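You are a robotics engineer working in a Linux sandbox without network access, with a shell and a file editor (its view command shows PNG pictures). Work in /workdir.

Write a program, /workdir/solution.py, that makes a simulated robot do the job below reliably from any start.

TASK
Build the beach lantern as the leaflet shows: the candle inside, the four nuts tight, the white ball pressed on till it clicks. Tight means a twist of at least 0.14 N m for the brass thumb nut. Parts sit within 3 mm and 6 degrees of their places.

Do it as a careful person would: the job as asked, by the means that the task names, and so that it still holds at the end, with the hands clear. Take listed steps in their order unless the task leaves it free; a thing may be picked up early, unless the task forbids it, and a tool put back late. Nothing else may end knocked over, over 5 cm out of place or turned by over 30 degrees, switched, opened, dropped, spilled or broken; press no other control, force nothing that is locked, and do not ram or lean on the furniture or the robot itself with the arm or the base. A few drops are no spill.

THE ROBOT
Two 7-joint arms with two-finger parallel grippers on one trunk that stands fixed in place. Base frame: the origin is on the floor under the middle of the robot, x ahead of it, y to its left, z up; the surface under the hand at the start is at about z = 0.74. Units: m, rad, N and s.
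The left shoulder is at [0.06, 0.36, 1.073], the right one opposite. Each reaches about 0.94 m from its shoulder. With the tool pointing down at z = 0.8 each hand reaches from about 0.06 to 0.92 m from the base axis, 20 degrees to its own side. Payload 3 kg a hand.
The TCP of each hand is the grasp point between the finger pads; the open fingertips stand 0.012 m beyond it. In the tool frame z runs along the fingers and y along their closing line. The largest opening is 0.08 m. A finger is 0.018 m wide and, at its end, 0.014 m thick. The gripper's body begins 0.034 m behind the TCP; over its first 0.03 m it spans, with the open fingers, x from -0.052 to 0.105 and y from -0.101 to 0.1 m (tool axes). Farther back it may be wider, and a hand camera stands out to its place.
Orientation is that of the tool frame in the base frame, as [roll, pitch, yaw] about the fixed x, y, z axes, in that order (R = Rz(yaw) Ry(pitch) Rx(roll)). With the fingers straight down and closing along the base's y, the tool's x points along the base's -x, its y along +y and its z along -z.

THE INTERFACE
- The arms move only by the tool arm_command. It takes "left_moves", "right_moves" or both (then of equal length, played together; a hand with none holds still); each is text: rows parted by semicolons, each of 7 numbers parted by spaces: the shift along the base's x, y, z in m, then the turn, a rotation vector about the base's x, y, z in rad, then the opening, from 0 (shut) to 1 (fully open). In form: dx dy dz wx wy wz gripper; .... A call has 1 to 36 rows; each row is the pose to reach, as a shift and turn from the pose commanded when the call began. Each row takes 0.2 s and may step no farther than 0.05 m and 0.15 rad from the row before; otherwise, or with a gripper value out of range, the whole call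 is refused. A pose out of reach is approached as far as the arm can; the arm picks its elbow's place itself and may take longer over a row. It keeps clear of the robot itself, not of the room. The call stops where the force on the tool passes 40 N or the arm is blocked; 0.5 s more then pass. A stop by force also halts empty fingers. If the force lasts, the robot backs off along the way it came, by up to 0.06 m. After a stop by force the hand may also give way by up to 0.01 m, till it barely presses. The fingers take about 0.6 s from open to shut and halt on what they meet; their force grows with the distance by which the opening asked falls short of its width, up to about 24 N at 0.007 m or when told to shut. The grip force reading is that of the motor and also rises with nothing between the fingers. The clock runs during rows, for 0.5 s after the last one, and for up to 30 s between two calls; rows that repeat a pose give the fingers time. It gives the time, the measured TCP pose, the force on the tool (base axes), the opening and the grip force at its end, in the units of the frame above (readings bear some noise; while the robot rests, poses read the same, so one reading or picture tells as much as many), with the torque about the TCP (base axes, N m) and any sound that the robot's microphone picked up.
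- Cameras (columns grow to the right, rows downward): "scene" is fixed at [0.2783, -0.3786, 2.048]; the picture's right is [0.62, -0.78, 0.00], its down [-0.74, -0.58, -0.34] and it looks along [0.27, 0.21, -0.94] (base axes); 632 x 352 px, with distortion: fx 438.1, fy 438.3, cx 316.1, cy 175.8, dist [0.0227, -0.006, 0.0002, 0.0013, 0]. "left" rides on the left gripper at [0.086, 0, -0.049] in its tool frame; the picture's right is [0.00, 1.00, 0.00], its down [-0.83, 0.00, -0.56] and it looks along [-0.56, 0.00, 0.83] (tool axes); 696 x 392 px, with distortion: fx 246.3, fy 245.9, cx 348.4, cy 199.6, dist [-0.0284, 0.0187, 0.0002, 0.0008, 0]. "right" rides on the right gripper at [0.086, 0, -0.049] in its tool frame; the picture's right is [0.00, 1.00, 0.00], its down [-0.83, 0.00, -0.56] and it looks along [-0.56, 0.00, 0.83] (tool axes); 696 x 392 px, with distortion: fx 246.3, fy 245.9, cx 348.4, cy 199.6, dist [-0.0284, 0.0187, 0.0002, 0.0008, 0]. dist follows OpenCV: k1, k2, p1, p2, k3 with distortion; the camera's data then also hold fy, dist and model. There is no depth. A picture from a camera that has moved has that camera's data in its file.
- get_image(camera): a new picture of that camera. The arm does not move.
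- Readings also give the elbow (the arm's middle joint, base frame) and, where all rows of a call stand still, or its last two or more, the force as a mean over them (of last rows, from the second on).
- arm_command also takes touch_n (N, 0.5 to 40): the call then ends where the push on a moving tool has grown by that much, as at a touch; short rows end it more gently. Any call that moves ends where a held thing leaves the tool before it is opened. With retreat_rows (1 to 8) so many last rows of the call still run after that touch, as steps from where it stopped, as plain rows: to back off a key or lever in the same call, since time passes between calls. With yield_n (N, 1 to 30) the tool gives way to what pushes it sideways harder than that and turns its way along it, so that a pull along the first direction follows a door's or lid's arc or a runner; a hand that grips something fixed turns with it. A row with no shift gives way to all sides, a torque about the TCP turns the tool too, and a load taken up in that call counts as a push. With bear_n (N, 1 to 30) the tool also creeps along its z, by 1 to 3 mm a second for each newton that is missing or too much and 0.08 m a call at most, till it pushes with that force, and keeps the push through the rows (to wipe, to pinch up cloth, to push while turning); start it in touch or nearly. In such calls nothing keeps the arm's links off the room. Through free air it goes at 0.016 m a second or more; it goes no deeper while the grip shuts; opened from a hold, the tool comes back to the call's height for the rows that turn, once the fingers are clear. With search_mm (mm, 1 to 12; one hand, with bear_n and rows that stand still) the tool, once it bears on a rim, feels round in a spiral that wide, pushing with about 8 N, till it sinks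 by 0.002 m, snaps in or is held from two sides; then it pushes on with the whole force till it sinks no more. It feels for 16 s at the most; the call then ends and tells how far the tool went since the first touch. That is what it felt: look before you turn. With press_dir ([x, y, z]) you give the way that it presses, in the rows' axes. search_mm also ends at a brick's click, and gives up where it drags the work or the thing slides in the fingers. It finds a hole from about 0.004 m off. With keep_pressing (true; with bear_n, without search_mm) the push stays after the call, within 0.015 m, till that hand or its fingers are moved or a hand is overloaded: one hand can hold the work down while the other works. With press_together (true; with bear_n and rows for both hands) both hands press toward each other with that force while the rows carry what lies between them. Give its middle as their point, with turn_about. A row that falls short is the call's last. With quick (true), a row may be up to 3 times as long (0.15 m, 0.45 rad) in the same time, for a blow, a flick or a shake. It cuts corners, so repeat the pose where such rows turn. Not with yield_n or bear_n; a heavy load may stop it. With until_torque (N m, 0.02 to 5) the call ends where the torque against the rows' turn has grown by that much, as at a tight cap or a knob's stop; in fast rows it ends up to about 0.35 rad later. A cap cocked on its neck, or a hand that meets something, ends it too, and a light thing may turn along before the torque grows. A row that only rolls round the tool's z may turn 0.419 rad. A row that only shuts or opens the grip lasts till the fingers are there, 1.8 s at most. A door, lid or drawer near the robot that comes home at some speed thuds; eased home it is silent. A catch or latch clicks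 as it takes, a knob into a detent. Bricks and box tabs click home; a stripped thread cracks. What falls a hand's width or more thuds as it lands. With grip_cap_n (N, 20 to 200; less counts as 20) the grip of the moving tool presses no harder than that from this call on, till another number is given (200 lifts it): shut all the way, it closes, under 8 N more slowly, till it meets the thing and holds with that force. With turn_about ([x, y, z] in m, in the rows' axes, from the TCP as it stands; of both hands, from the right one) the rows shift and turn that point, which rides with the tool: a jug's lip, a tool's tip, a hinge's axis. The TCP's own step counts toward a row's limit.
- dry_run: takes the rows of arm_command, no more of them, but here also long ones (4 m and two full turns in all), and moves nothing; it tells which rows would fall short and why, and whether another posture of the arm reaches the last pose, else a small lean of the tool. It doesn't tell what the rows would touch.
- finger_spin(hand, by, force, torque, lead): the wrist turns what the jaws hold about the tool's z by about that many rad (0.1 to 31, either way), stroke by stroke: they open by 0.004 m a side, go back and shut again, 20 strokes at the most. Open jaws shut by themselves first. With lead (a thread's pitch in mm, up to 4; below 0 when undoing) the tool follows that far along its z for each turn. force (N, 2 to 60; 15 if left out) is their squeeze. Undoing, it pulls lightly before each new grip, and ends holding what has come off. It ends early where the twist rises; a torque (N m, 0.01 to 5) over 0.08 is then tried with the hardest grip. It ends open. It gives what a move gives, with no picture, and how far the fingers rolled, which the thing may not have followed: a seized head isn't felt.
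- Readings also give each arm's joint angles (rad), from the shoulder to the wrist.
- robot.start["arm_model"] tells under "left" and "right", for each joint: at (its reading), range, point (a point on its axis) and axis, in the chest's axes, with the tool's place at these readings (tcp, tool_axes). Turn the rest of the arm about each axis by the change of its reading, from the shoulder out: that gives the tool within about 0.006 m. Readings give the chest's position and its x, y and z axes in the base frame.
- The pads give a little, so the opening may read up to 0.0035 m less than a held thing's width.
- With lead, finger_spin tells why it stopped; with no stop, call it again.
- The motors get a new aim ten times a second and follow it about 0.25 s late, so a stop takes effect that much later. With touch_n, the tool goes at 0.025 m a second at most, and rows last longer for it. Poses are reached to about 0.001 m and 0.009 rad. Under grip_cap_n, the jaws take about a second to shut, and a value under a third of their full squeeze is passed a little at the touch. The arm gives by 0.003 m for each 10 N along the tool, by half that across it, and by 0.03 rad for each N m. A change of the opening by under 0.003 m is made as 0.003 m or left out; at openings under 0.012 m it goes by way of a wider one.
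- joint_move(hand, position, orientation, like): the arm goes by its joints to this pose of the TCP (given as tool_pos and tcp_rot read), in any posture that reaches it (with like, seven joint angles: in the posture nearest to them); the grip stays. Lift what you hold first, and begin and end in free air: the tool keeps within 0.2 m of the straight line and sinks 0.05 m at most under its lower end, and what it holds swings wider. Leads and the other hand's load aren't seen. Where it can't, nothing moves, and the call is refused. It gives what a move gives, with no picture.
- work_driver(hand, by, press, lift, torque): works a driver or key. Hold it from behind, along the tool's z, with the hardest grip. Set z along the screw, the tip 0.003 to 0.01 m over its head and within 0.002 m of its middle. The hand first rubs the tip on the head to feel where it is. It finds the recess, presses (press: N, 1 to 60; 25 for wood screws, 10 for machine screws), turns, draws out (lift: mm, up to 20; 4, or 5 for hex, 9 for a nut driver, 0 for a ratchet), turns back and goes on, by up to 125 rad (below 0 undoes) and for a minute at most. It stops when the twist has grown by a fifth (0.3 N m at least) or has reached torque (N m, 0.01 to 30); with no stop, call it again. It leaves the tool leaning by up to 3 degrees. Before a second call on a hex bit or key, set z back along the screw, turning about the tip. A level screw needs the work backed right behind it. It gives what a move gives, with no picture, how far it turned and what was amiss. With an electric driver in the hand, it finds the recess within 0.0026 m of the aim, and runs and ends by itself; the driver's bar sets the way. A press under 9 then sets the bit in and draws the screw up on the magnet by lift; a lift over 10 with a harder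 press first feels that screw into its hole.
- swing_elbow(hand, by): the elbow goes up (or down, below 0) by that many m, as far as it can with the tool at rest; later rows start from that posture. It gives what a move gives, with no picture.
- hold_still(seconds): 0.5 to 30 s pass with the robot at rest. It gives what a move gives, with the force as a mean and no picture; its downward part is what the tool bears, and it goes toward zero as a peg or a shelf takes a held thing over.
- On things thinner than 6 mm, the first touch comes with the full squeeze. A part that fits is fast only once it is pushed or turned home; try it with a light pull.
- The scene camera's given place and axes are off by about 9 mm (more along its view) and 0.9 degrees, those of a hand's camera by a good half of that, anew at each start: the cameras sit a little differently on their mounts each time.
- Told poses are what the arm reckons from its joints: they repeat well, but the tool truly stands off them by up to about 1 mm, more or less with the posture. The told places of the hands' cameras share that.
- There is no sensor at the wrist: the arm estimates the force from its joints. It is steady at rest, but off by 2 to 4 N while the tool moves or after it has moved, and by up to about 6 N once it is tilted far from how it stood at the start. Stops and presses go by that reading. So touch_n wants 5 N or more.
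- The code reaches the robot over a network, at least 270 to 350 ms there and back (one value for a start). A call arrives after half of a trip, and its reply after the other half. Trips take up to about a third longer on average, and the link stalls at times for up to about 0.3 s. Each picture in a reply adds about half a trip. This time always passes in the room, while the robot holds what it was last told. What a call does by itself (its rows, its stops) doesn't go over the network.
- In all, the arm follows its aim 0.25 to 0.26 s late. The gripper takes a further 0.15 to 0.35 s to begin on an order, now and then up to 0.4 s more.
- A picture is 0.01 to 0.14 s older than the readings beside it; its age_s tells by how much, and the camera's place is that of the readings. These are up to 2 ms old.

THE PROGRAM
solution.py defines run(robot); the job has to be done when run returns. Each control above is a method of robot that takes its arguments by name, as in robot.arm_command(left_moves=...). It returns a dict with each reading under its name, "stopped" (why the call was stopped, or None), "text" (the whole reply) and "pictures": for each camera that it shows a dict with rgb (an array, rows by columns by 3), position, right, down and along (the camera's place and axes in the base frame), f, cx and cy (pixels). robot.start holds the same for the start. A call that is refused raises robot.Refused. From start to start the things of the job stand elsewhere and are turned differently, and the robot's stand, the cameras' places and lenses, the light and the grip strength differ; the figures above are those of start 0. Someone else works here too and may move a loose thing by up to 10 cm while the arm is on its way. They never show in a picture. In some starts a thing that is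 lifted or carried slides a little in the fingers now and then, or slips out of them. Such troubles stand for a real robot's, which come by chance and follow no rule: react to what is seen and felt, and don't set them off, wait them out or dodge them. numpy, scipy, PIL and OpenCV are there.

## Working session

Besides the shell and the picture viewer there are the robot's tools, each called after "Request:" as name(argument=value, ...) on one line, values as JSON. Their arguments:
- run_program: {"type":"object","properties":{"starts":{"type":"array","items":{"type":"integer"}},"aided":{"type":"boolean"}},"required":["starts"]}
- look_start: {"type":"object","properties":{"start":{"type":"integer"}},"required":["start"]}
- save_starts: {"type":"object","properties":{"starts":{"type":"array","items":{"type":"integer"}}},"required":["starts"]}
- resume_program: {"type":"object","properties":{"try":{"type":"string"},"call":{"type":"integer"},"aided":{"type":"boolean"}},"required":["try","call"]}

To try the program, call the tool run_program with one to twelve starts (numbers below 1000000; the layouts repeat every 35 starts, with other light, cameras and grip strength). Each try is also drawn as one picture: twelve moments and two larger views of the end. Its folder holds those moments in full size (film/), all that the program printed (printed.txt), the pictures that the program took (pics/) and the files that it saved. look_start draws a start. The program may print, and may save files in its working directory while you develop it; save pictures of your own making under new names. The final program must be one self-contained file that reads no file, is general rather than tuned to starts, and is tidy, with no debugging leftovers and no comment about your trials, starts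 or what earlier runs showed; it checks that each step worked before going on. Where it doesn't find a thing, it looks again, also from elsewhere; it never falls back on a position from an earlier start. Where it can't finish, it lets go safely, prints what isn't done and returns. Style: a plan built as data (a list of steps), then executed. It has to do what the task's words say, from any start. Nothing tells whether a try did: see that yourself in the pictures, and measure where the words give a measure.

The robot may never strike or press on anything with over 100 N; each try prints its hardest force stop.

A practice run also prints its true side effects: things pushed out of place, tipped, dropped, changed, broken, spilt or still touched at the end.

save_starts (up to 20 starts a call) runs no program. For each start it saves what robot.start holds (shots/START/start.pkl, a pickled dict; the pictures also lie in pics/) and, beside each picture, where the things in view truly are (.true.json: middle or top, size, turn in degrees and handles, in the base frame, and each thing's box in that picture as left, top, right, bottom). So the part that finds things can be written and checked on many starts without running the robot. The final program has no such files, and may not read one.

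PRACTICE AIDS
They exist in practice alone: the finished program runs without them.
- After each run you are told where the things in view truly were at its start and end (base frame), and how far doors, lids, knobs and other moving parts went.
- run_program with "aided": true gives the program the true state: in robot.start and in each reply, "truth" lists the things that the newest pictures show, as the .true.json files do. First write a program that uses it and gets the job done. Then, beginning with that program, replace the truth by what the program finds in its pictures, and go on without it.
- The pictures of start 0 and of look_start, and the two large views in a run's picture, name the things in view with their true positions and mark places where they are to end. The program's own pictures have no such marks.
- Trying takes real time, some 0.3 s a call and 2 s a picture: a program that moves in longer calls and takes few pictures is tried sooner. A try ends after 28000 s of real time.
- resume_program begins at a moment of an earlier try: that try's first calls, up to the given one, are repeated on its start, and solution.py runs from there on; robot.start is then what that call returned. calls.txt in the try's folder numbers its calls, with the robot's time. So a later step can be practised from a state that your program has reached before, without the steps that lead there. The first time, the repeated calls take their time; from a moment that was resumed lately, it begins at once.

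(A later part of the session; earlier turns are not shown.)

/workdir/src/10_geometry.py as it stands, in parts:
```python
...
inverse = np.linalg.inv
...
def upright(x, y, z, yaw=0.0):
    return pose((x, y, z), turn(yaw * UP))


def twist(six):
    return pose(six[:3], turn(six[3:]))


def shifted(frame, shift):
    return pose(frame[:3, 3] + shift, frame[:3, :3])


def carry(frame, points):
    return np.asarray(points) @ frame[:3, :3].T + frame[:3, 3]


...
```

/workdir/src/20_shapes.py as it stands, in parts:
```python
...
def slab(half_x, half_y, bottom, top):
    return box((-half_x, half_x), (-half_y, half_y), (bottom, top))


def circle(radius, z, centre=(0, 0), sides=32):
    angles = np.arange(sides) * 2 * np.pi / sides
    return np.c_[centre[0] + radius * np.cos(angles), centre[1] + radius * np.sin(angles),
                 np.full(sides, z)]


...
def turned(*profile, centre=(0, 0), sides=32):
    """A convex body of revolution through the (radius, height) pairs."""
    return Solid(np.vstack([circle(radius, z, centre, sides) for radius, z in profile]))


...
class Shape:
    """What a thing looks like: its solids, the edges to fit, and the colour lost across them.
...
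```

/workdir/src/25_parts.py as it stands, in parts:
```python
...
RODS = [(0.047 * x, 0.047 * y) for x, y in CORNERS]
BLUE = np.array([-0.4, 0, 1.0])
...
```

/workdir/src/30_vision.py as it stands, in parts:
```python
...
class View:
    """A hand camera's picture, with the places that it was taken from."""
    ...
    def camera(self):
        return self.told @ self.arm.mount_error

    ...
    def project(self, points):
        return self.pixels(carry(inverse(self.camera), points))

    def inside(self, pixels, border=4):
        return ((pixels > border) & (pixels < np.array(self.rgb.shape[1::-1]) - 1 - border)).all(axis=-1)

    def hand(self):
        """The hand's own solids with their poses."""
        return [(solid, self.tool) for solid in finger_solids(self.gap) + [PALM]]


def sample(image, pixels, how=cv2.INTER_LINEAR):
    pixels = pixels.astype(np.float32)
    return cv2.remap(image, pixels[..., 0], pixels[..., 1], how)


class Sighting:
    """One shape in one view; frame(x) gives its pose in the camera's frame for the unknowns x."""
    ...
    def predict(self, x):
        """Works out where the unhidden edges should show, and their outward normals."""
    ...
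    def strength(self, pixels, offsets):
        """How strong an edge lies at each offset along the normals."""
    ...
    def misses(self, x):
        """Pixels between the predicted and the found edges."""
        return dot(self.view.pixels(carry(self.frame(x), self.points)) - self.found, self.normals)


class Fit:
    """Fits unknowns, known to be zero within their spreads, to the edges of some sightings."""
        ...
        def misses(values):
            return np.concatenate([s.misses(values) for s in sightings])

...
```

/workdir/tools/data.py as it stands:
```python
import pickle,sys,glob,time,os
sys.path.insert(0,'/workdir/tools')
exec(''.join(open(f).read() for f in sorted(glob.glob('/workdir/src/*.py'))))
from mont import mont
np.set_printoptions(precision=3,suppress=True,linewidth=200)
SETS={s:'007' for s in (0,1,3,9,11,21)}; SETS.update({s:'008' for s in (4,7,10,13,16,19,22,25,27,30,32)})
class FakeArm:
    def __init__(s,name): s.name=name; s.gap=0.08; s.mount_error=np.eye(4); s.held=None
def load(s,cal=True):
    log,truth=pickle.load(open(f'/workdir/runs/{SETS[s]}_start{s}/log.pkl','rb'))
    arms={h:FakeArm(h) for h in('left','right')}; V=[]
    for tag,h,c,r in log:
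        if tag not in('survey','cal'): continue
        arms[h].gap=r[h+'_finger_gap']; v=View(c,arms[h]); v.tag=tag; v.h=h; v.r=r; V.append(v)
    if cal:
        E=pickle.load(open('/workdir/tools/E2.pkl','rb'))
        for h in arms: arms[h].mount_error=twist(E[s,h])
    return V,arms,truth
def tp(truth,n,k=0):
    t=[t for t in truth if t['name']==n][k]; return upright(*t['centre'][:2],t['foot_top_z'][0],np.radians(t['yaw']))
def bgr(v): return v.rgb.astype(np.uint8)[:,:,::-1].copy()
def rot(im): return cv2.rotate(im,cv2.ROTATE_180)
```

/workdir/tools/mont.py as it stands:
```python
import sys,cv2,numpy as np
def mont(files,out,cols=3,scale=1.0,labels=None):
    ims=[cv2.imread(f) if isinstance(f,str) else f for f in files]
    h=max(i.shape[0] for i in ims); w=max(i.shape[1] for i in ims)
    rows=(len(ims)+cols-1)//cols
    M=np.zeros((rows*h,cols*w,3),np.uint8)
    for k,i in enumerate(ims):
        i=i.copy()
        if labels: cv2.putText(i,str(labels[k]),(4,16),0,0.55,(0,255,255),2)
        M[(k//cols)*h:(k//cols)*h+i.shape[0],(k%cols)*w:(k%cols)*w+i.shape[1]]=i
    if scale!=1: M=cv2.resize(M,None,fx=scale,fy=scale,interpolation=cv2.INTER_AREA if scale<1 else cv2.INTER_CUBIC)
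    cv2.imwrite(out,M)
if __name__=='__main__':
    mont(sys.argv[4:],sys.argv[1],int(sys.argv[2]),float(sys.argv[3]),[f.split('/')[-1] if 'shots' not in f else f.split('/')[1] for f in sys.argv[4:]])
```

View /workdir/view/a.png

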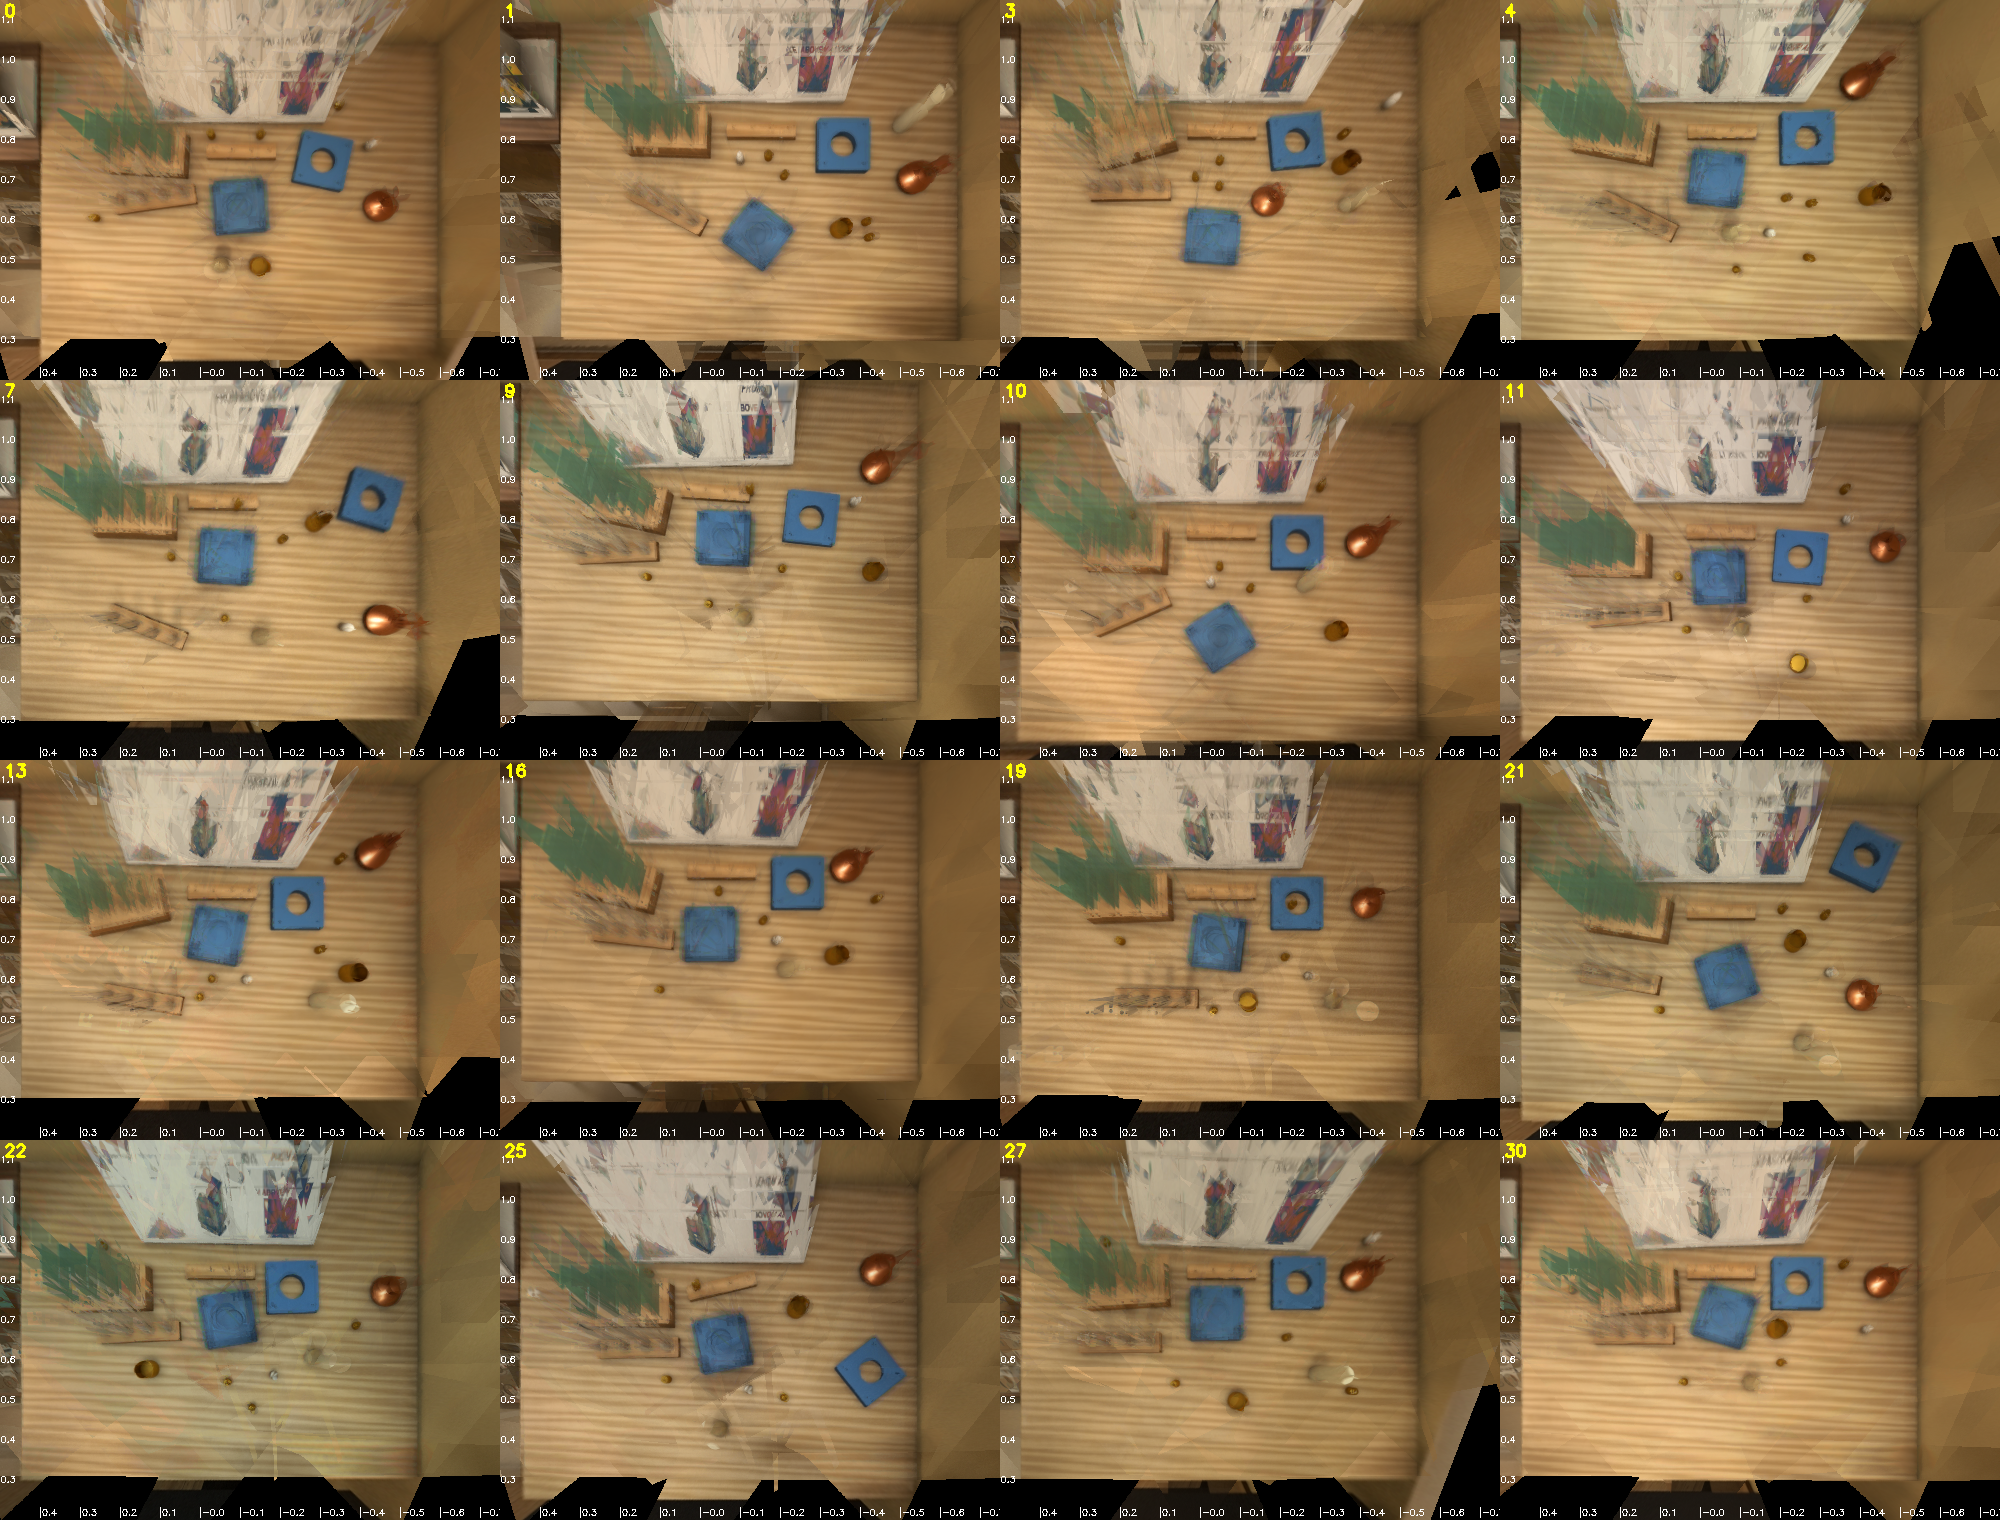

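```bash
cd /workdir; cat > tools/col2.py <<'E'
exec(open('/workdir/tools/data.py').read())
G=np.stack(np.meshgrid(np.arange(0.40,0.85,0.01),np.arange(-0.5,0.33,0.01),[0.74],indexing='ij'),-1)[:,:,0]
def feats(v):
    L=np.log(cv2.GaussianBlur(v.rgb,(0,0),0.7)+6); F=np.dstack([L[...,0]-L[...,1],L[...,1]-L[...,2],L[...,1]])
    px=v.project(G); ok=v.inside(px); w=np.median(sample(F,px)[ok],0); return F-w,w
pts={'cream votive candle':(0.010,0.05),'brass candle cup':(0.012,0.01),'copper hood':(0.028,0.014),'brass thumb nut':(0.006,0.012),'grooved post':(0.0065,0.104),'sea-glass pane':(0,0.07),'lantern base':(0.04,0.02)}
for s in SETS:
    V,arms,truth=load(s); R={k:[] for k in pts}; W=[]
    for v in V:
        F,w=feats(v); W.append(w)
        for t in truth:
            if t['name'] in pts:
                r,z=pts[t['name']]; px=v.project(circle(r,t['foot_top_z'][0]+z,t['centre'][:2],8)[None])
                if v.inside(px).all() and px[...,1].max()<280: R[t['name']].append(np.median(sample(F,px)[0],0))
    W=np.array(W)
    print(s,'wood',W[:,:2].mean(0).round(2),W[:,:2].std(0).round(2),' '.join('%s %s'%(k.split()[-1],np.percentile(R[k],[15,50,85],axis=0).T.round(2).tolist()) for k in ('cream votive candle','grooved post','brass thumb nut')))
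E
python tools/col2.py | sed 's/, / /g'
```

```text
0 wood [0.25 0.41] [0.02 0.03] candle [[-0.22 -0.17 -0.11] [-0.25 -0.15 -0.11] [0.41 0.59 0.63]] post [[-0.2 -0.17 -0.14] [-0.27 -0.25 -0.22] [0.41 0.55 0.69]] nut [[0.03 0.12 0.15] [0.19 0.58 0.71] [-0.46 -0.22 0.12]]
1 wood [0.23 0.38] [0.01 0.01] candle [[-0.12 -0.12 -0.11] [-0.13 -0.11 -0.09] [0.22 0.28 0.34]] post [[-0.2 -0.18 -0.15] [-0.28 -0.27 -0.24] [0.37 0.47 0.56]] nut [[0.08 0.15 0.19] [0.54 0.71 0.92] [-0.62 -0.49 -0.28]]
3 wood [0.23 0.4 ] [0.01 0.01] candle [[-0.15 -0.14 -0.12] [-0.15 -0.15 -0.13] [0.42 0.48 0.51]] post [[-0.23 -0.21 -0.15] [-0.31 -0.29 -0.23] [0.5 0.51 0.57]] nut [[0.08 0.13 0.16] [0.51 0.65 0.81] [-0.5 -0.41 -0.08]]
9 wood [0.19 0.35] [0.01 0.01] candle [[-0.2 -0.19 -0.14] [-0.31 -0.27 -0.15] [0.44 0.47 0.53]] post [[-0.18 -0.16 -0.13] [-0.28 -0.25 -0.2] [0.37 0.42 0.52]] nut [[0.06 0.11 0.17] [0.37 0.6 0.76] [-0.51 -0.35 0.1]]
11 wood [0.22 0.34] [0.01 0.02] candle [[-0.2 -0.17 -0.14] [-0.25 -0.18 -0.14] [0.55 0.59 0.62]] post [[-0.19 -0.17 -0.16] [-0.28 -0.26 -0.25] [0.52 0.56 0.65]] nut [[0.03 0.08 0.17] [0.35 0.64 0.78] [-0.45 -0.03 0.29]]
21 wood [0.19 0.38] [0.01 0.02] candle [[-0.2 -0.18 -0.16] [-0.22 -0.2 -0.17] [0.56 0.6 0.65]] post [[-0.17 -0.16 -0.15] [-0.28 -0.26 -0.25] [0.42 0.5 0.62]] nut [[0.13 0.18 0.24] [0.55 0.74 1.11] [-0.84 -0.59 -0.37]]
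4 wood [0.2  0.38] [0.03 0.01] candle [[-0.2 -0.17 -0.12] [-0.28 -0.19 -0.13] [0.43 0.53 0.55]] post [[-0.19 -0.17 -0.13] [-0.3 -0.28 -0.22] [0.39 0.47 0.57]] nut [[0.15 0.2 0.22] [0.65 0.88 1.14] [-0.64 -0.51 -0.36]]
7 wood [0.21 0.38] [0.01 0.01] candle [[-0.21 -0.2 -0.19] [-0.32 -0.25 -0.2] [0.51 0.53 0.58]] post [[-0.19 -0.18 -0.16] [-0.31 -0.29 -0.24] [0.39 0.45 0.51]] nut [[0.05 0.11 0.16] [0.5 0.67 0.79] [-0.49 -0.29 0.05]]
10 wood [0.24 0.38] [0.01 0.01] candle [[-0.22 -0.16 -0.15] [-0.18 -0.17 -0.14] [0.45 0.53 0.59]] post [[-0.23 -0.18 -0.16] [-0.29 -0.27 -0.26] [0.45 0.49 0.57]] nut [[0.02 0.14 0.18] [0.2 0.61 0.78] [-0.62 -0.36 -0.11]]
13 wood [0.23 0.39] [0.04 0.02] candle [[-0.21 -0.18 -0.18] [-0.23 -0.21 -0.18] [0.46 0.54 0.59]] post [[-0.23 -0.17 -0.14] [-0.31 -0.28 -0.23] [0.39 0.45 0.51]] nut [[0.06 0.12 0.22] [0.51 0.71 0.82] [-0.72 -0.41 0.14]]
16 wood [0.23 0.4 ] [0.01 0.01] candle [[-0.17 -0.17 -0.15] [-0.19 -0.18 -0.16] [0.48 0.54 0.63]] post [[-0.18 -0.15 -0.12] [-0.28 -0.25 -0.2] [0.29 0.46 0.58]] nut [[0.07 0.13 0.18] [0.47 0.64 0.87] [-0.59 -0.41 -0.1]]
19 wood [0.23 0.39] [0.01 0.01] candle [[-0.17 -0.17 -0.15] [-0.18 -0.18 -0.16] [0.47 0.53 0.59]] post [[-0.21 -0.18 -0.14] [-0.3 -0.28 -0.23] [0.45 0.5 0.62]] nut [[0.05 0.13 0.22] [0.51 0.69 0.94] [-0.72 -0.26 0.1]]
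22 wood [0.16 0.35] [0.05 0.04] candle [[-0.17 -0.17 -0.15] [-0.19 -0.18 -0.15] [0.45 0.52 0.6]] post [[-0.19 -0.17 -0.14] [-0.3 -0.27 -0.22] [0.48 0.55 0.67]] nut [[-0.08 0.07 0.15] [0.29 0.66 0.81] [-0.42 -0.24 0.22]]
25 wood [0.2  0.34] [0.02 0.01] candle [[-0.21 -0.19 -0.16] [-0.28 -0.22 -0.17] [0.54 0.55 0.62]] post [[-0.19 -0.17 -0.15] [-0.29 -0.26 -0.23] [0.41 0.5 0.61]] nut [[-0.02 0.08 0.18] [0.51 0.63 0.8] [-0.42 -0.15 0.1]]
27 wood [0.22 0.41] [0.02 0.01] candle [[-0.16 -0.16 -0.15] [-0.18 -0.17 -0.16] [0.49 0.58 0.64]] post [[-0.17 -0.15 -0.13] [-0.26 -0.24 -0.21] [0.35 0.51 0.62]] nut [[0.05 0.13 0.19] [0.46 0.66 0.83] [-0.53 -0.39 -0.02]]
30 wood [0.22 0.38] [0.02 0.02] candle [[-0.24 -0.21 -0.18] [-0.27 -0.24 -0.16] [0.49 0.57 0.61]] post [[-0.22 -0.18 -0.14] [-0.3 -0.27 -0.22] [0.48 0.57 0.75]] nut [[-0.13 0.09 0.23] [-0.08 0.62 0.89] [-0.8 -0.1 0.12]]
32 wood [0.22 0.39] [0.01 0.01] candle [[-0.12 -0.11 -0.11] [-0.13 -0.12 -0.12] [0.31 0.31 0.34]] post [[-0.18 -0.16 -0.12] [-0.28 -0.26 -0.19] [0.31 0.47 0.66]] nut [[0.08 0.13 0.2] [0.45 0.65 0.92] [-0.62 -0.41 -0.09]]
```

```bash
cd /workdir; cat > tools/det0.py <<'E'
exec(open('/workdir/tools/data.py').read())
CELL=0.002
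def ramp(x,lo,hi): return np.clip((x-lo)/(hi-lo),0,1)
def grid(z,xs=(0.3,1.04),ys=(-0.66,0.46),cell=CELL): return np.stack(np.meshgrid(np.arange(*xs,cell),np.arange(*ys,cell),[z],indexing='ij'),-1)[:,:,0]
G=grid(0.74,(0.4,0.84),(-0.5,0.33),0.01)
def tints(v):
    L=np.log(cv2.GaussianBlur(v.rgb,(0,0),0.7)+6); F=np.dstack([L[...,0]-L[...,1],L[...,1]-L[...,2]])
    px=v.project(G); F=F-np.median(sample(F,px)[v.inside(px)],0); a,b=F[...,0],F[...,1]
    return dict(blue=ramp(-b,.4,.6),green=ramp(-a,.15,.35)*ramp(b-a,0.05,.2)*ramp(b,-.5,-.35),pale=ramp(-a-b,.08,.25)*ramp(a,-.38,-.28),brass=ramp(b,.15,.5)*ramp(-a,-.4,-.3),copper=ramp(a,.15,.35))
def cover(v,things):
    m=np.ones(v.rgb.shape[:2],np.float32)
    for so,pl in things:
        cv2.fillConvexPoly(m,cv2.convexHull(np.clip(v.project(carry(pl,so.corners)),-2000,2000).astype(np.int32)),0)
    return cv2.erode(m,np.ones((5,5)))
def plan(V,tint,z):
    g=grid(z); t=0;n=0
    for v in V:
        px=v.project(g); w=sample(cover(v,v.hand()[:2]),px)/((g-v.camera[:3,3])**2).sum(-1)*0.1
        t=t+w*sample(v.t[tint].astype('f4'),px); n=n+w
    return t/(n+0.05)
if __name__=='__main__':
  ims=[];lab=[]
  for s in [int(a) for a in sys.argv[1:]]:
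    V,arms,truth=load(s)
    for v in V: v.t=tints(v)
    for tint,z in(('green',0.84),('pale',0.854),('pale',0.79),('pale',0.752),('brass',0.75)):
        t0=time.time(); m=plan(V,tint,z); 
        ims.append(cv2.applyColorMap((m[::-1,::-1]*255).astype('u1'),cv2.COLORMAP_INFERNO)); lab.append(f'{s} {tint} {z} {time.time()-t0:.1f}')
  mont(ims,'/workdir/view/a.png',5,0.72,lab)
E
python tools/det0.py 1 9 16 22 27
```

```text
(no output)
```

View /workdir/view/a.png

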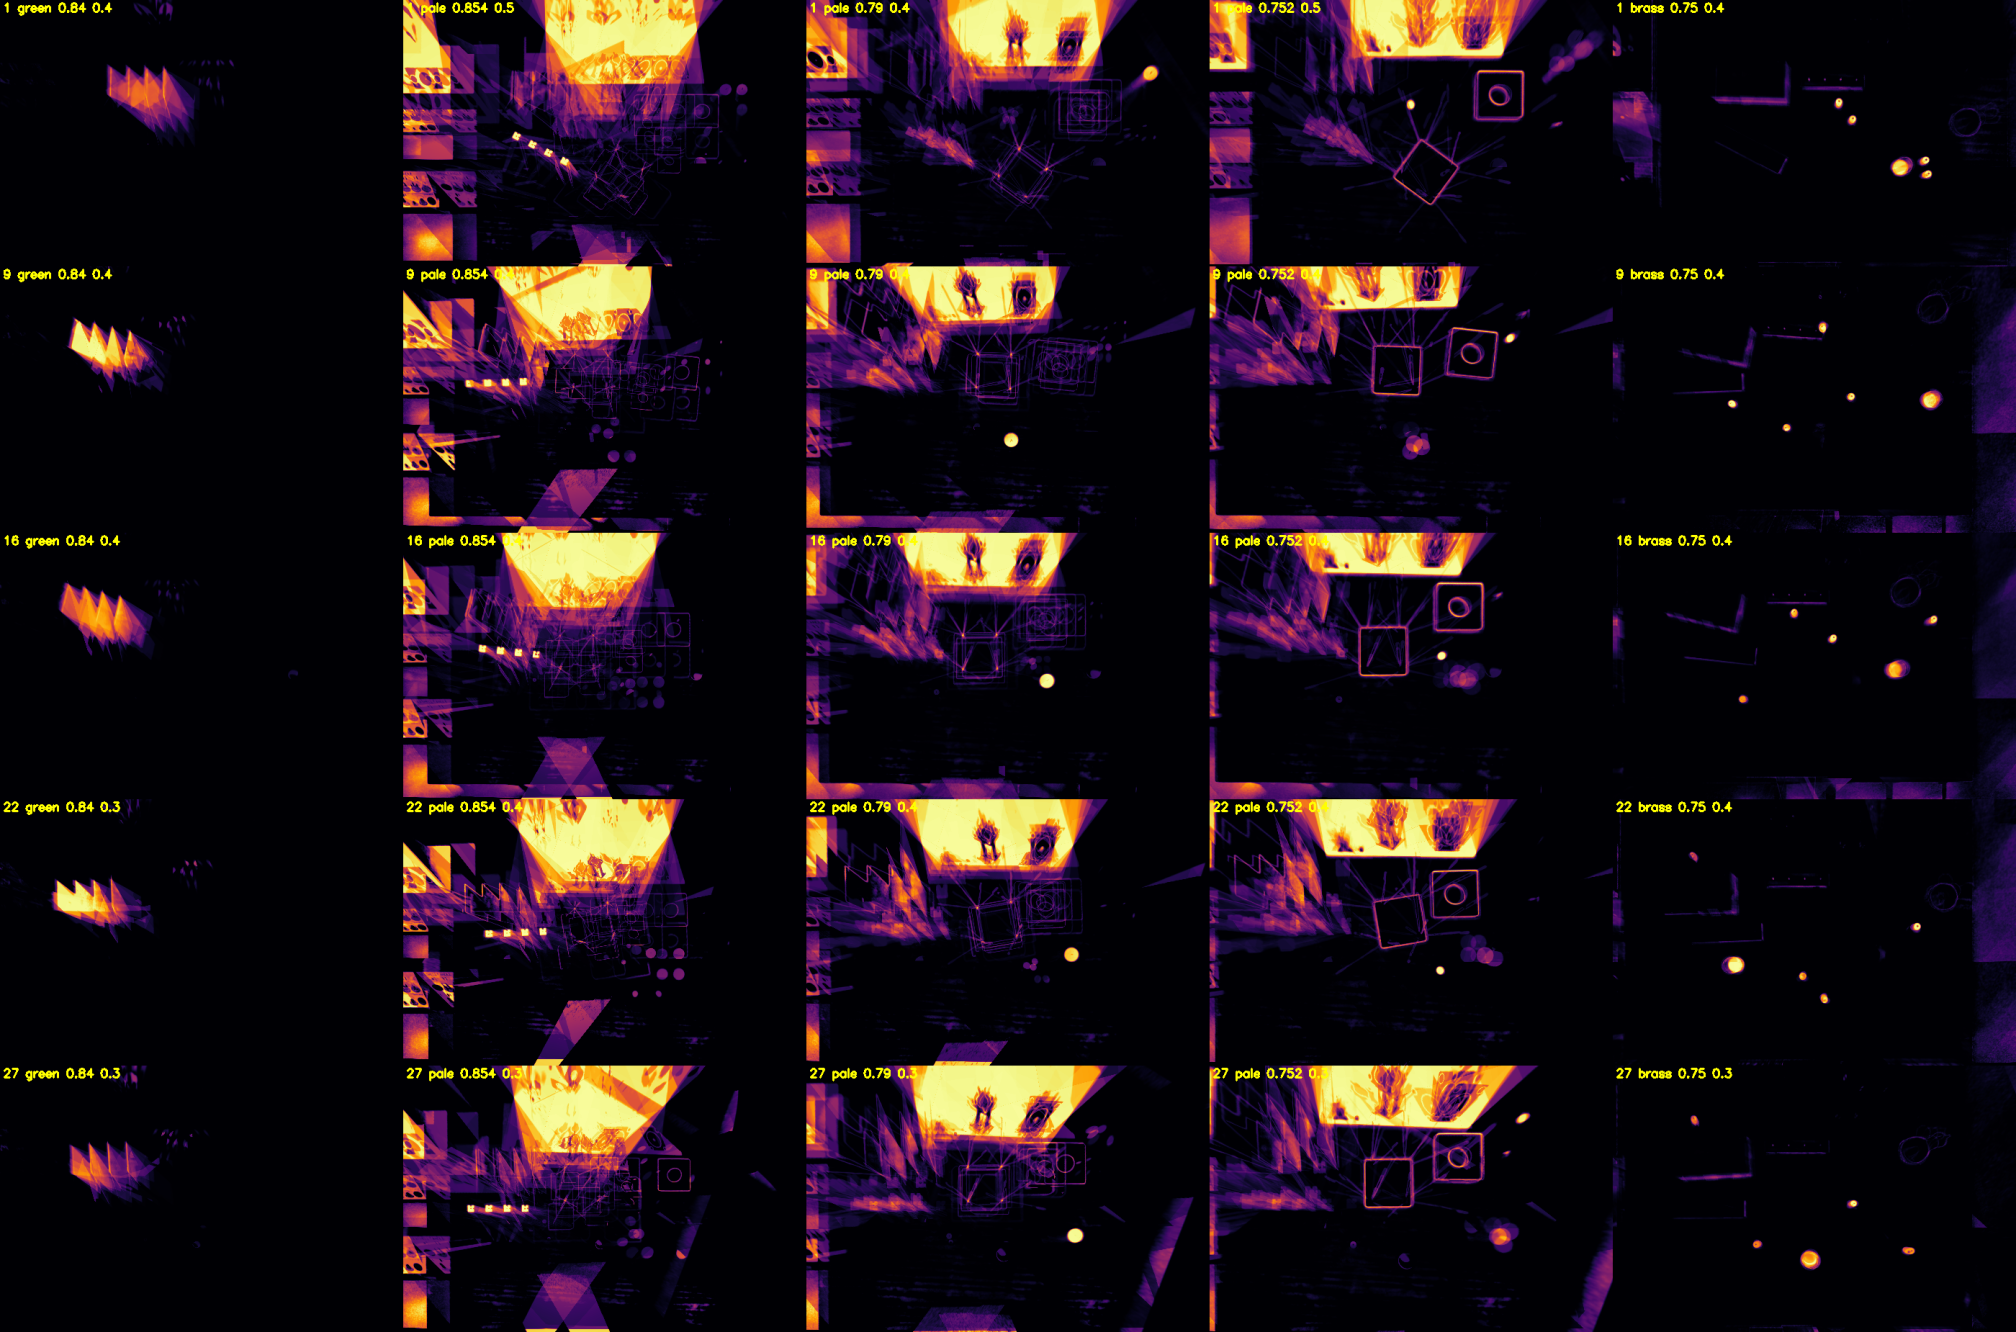

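```bash
cd /workdir; cat >> tools/data.py <<'E'
import json
def from_png(f,arm):
    c=json.load(open(f.replace('.png','.json'))); c['rgb']=cv2.imread(f)[:,:,::-1].copy(); return View(c,arm)
def overlay(v,items,half=45,scale=6,gain=1.2,centre=None,blockers=()):
    """items: (shape, world pose)"""
    P=[]
    for sh,pl in items:
        s=Sighting(v,sh,lambda x:inverse(v.camera)@pl,blockers); P.append(s.predict(None))
    P=np.vstack(P)
    c=np.round((P.min(0)+P.max(0))/2) if centre is None else np.array(centre,float)
    if half is None: half=int(np.ptp(P,axis=0).max()/2+8); scale=480/(2*half+1)
    im=cv2.getRectSubPix(np.clip(bgr(v)*gain,0,255).astype('u1'),(2*half+1,2*half+1),tuple(c.astype(float)))
    im=cv2.resize(im,None,fx=scale,fy=scale,interpolation=cv2.INTER_CUBIC)
    for p in P: cv2.circle(im,tuple((((p-c+half+0.5)*scale-0.5)*4).round().astype(int)),4,(255,0,255),-1,cv2.LINE_AA,2)
    return rot(im)
E
cat > tools/dims.py <<'E'
exec(open('/workdir/tools/data.py').read())
from scipy.optimize import minimize
V,arms,truth=load(0)
for a in arms.values(): a.gap=0.08
def C(n): return from_png(glob.glob(f'/workdir/runs/004_start0/pics/{n:03d}_*.png')[0],arms['right' if n<40 else 'left'])
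def hood(p): return Shape([turned((p[0],p[1]-0.001),(p[0],p[1]),(p[2],p[3])),turned((p[2],p[3]),(p[2],p[5]-0.001)),turned((p[4],p[5]-0.001),(p[4],p[5]),(0.003,p[6])),turned((p[7],p[6]),(p[7],0.0525),(0.0008,0.056),sides=12)])
def cup(p): return Shape([turned((p[0],0),(p[0],p[1]))])
def candle(p): return Shape([turned((p[0],0),(p[0],p[1]-0.0015),(p[0]-0.0015,p[1]))])
def nut(p): return Shape([turned((p[0],0),(p[0],p[1]-0.001),(p[0]-0.001,p[1]),sides=20)],holes=[circle(p[2],p[1],sides=10)])
def ball(p): return Shape([turned(*[(p[0]*np.cos(a),p[1]+p[0]*np.sin(a)) for a in np.linspace(-1.1,1.4,10)],sides=20)])
jobs={'hood':(hood,[.038,.007,.015,.024,.018,.039,.044,.0025],tp(truth,'copper hood'),[31,33,35]),
'cup':(cup,[.023,.018],tp(truth,'brass candle cup'),[35,38]),
'candle':(candle,[.02,.05],tp(truth,'cream votive candle'),[35,38]),
'nut':(nut,[.009,.012,.0025],tp(truth,'brass thumb nut',0),[44,49,51]),
'ball':(ball,[.011,.01],upright(0.783,-0.42,0.74),[21,24,26,31,33])}
ims=[]
for name in sys.argv[1:]:
    mk,p0,P,ns=jobs[name]; vs=[C(n) for n in ns]+V; p=np.array(p0)
    for it in range(2):
        S=[Sighting(v,mk(p),lambda x,v=v:inverse(v.camera)@shifted(P,[*x,0]),v.hand()) for v in vs]
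        f=Fit(S,[.01,.01],windows=(8,5,3,2,1.5)); P=shifted(P,[*f.x,0])
        use=[v for v,s,sh in zip(vs,S,f.shares) if len(s.points)>10 and sh>0.4][:9]
        def cost(q):
            sh=mk(q[2:]*1e-3); t=[]
            for v in use:
                s=Sighting(v,sh,lambda x:inverse(v.camera)@shifted(P,[*(q[:2]*1e-3),0]),v.hand()); px=s.predict(None)
                t.append(np.sqrt(s.strength(px,np.zeros(1))).mean())
            return -np.mean(t)
        q0=np.r_[0,0,p*1e3]
        r=minimize(cost,q0,method='Nelder-Mead',options=dict(initial_simplex=np.vstack([q0,q0+np.eye(len(q0))*0.8]),maxfev=250))
        p=r.x[2:]*1e-3; P=shifted(P,[*(r.x[:2]*1e-3),0])
    print(name,p*1e3,P[:2,3],f.share,len(use))
    ims+=[overlay(v,[(mk(p),P)],None) for v in vs[:2]+vs[len(ns)-1:len(ns)]*(len(ns)>2)]
mont(ims,'/workdir/view/a.png',5,0.8)
E
time python tools/dims.py hood cup candle nut ball
```

```text
hood [37.994  8.025 14.324 22.241 19.061 41.479 45.593  2.827] [ 0.633 -0.442] 0.75146484375 9
cup [22.304 17.348] [ 0.486 -0.144] 0.7183098591549296 9
candle [19.222 52.416] [ 0.489 -0.053] 0.6906636670416197 9
nut [ 8.749 12.261  2.401] [0.605 0.258] 0.8103448275862069 9Traceback (most recent call last):
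  File "/workdir/tools/dims.py", line 30, in <module>
    r=minimize(cost,q0,method='Nelder-Mead',options=dict(initial_simplex=np.vstack([q0,q0+np.eye(len(q0))*0.8]),maxfev=250))
    res = _minimize_neldermead(fun, x0, args, callback, bounds=bounds,
                               **options)
    fxr = func(xr)
    fx = function(np.copy(x), *(wrapper_args + args))
  File "/workdir/tools/dims.py", line 27, in cost
    t.append(np.sqrt(s.strength(px,np.zeros(1))).mean())
                     ~~~~~~~~~~^^^^^^^^^^^^^^^^
  File "<string>", line 294, in strength
  File "<string>", line 294, in <genexpr>
  File "<string>", line 264, in sample
cv2.error: OpenCV(4.12.0) /io/opencv/modules/imgproc/src/imgwarp.cpp:1703: error: (-215:Assertion failed) !_map1.empty() in function 'remap'


real	0m54.025s
user	0m49.284s
sys	0m4.590s
```

View /workdir/view/a.png

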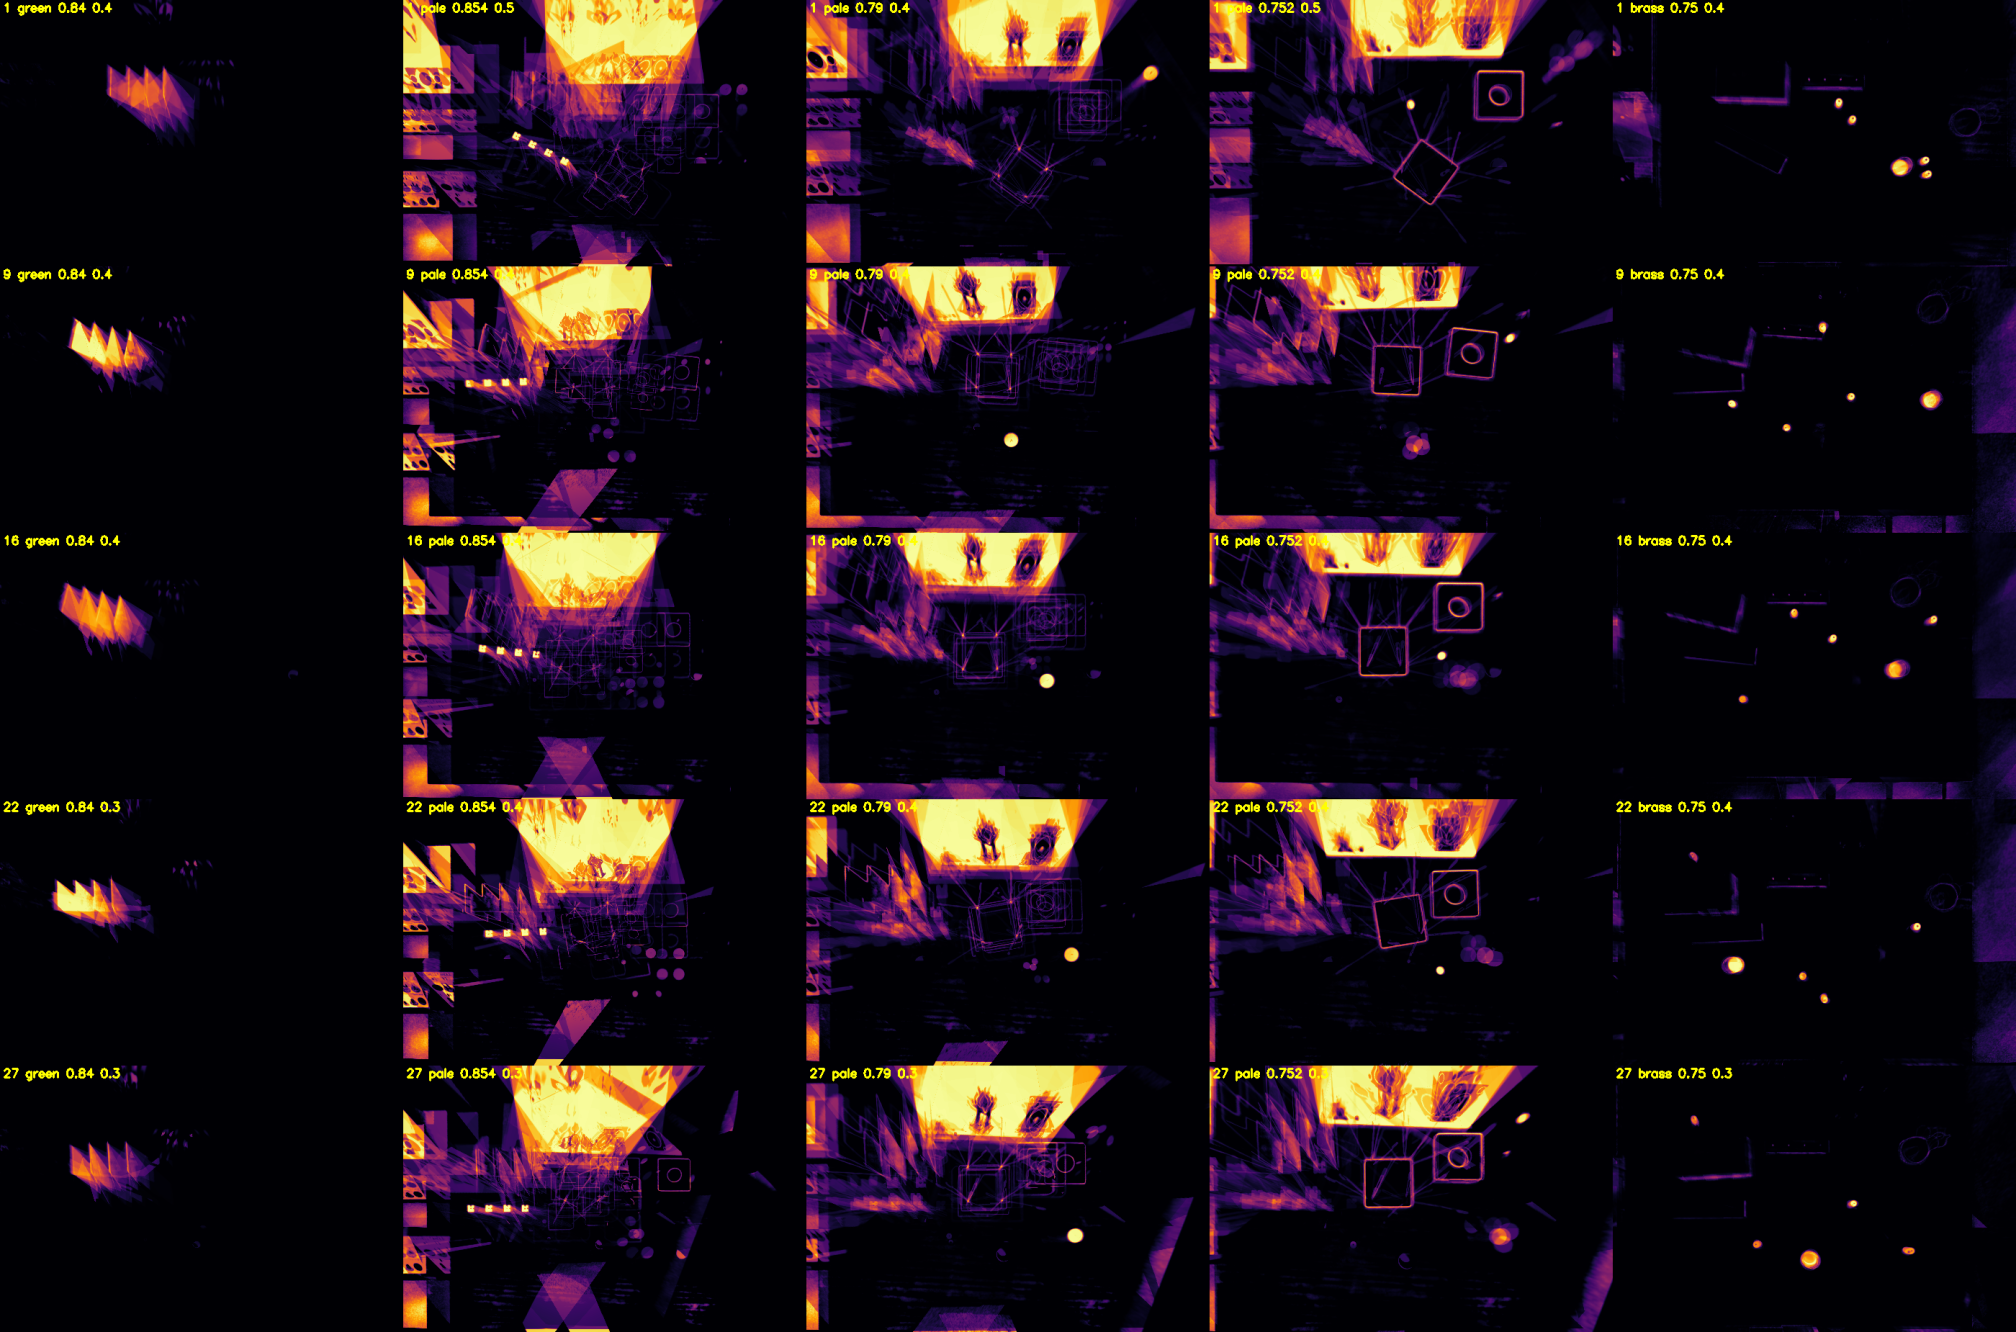

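```bash
cd /workdir; sed -i 's/upright(0.783,-0.42,0.74)/upright(0.777,-0.418,0.74)/; s/t.append(np.sqrt(s.strength(px,np.zeros(1))).mean())/t.append(np.sqrt(s.strength(px,np.zeros(1))).mean() if len(px) else 0)/' tools/dims.py; python tools/dims.py ball hood; cat > tools/gam.py <<'E'
exec(open('/workdir/tools/data.py').read())
from scipy.optimize import minimize
def mk(t,h=0.063,base=True):
    if base: return Shape([slab(h,h,0,t)]+[turned((0.003,t),(0.003,0.137),centre=c,sides=6) for c in RODS],tone=BLUE,spacing=0.004,keep=lambda p:abs(p[2]-t)<1e-6 and 0.06<max(abs(p[:2])) and min(abs(p[:2]))<0.056)
    return Shape([slab(h,h,0,t)],holes=[circle(0.03,t)],tone=BLUE,spacing=0.004,keep=lambda p:abs(p[2]-t)<1e-6 and min(abs(p[:2]))<0.056)
for g in (1,2.2):
  R=[]
  for s in list(SETS)[:9]:
    V,arms,truth=load(s); B=tp(truth,'lantern base'); F=tp(truth,'top frame'); S=[]
    for v in V:
        v.rgb=(160*(v.rgb/160)**g).astype('f4'); k=6*(v.h=='right')
        S.append(Sighting(v,mk(0.02),lambda x,v=v,k=k:inverse(v.camera@twist(x[k:k+6]))@B@twist(x[12:18]),v.hand()))
        S.append(Sighting(v,mk(0.01,base=False),lambda x,v=v,k=k:inverse(v.camera@twist(x[k:k+6]))@F@twist(x[18:24]),v.hand()))
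    f=Fit(S,[.01]*12+[.02,.02,.003,1e-5,1e-5,.1]+[.02,.02,1e-5,1e-5,1e-5,.1],windows=(3,2,1.5,1.5))
    m=lambda SS,sel:np.median(np.concatenate([q.misses(f.x)[sel(q)&q.strong] for q in SS]))
    def far(q): 
        e=inverse(q.frame(f.x))[:3,3]; ax=np.abs(q.points[:,:2]).argmax(1); r=np.arange(len(ax)); return (e[ax]*np.sign(q.points[r,ax])<0.06)&(np.abs(q.points[:,:2]).max(1)>0.05)
    out=lambda q:np.abs(q.points[:,:2]).max(1)>0.05
    R.append([f.x[14]*1e3,m(S[::2],far),m(S[::2],lambda q:~far(q)),m(S[1::2],far),m(S[1::2],lambda q:~far(q)&out(q)),m(S[1::2],lambda q:~out(q)),f.share])
  print(g,'dz, base rim, base crease, frame rim, frame crease, hole, share'); print(np.mean(R,0),np.std(R,0))
E
python tools/gam.py
```

```text
ball [ 9.341 12.286] [ 0.781 -0.412] 0.7771317829457365 9
hood [37.994  8.025 14.324 22.241 19.061 41.479 45.593  2.827] [ 0.633 -0.442] 0.75146484375 9
1 dz, base rim, base crease, frame rim, frame crease, hole, share
[ 0.156  0.011 -0.053 -0.146 -0.123 -0.131  0.942] [0.189 0.052 0.05  0.043 0.027 0.065 0.017]
2.2 dz, base rim, base crease, frame rim, frame crease, hole, share
[ 0.187  0.076  0.053 -0.049  0.001  0.038  0.952] [0.098 0.044 0.049 0.044 0.043 0.072 0.019]
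```

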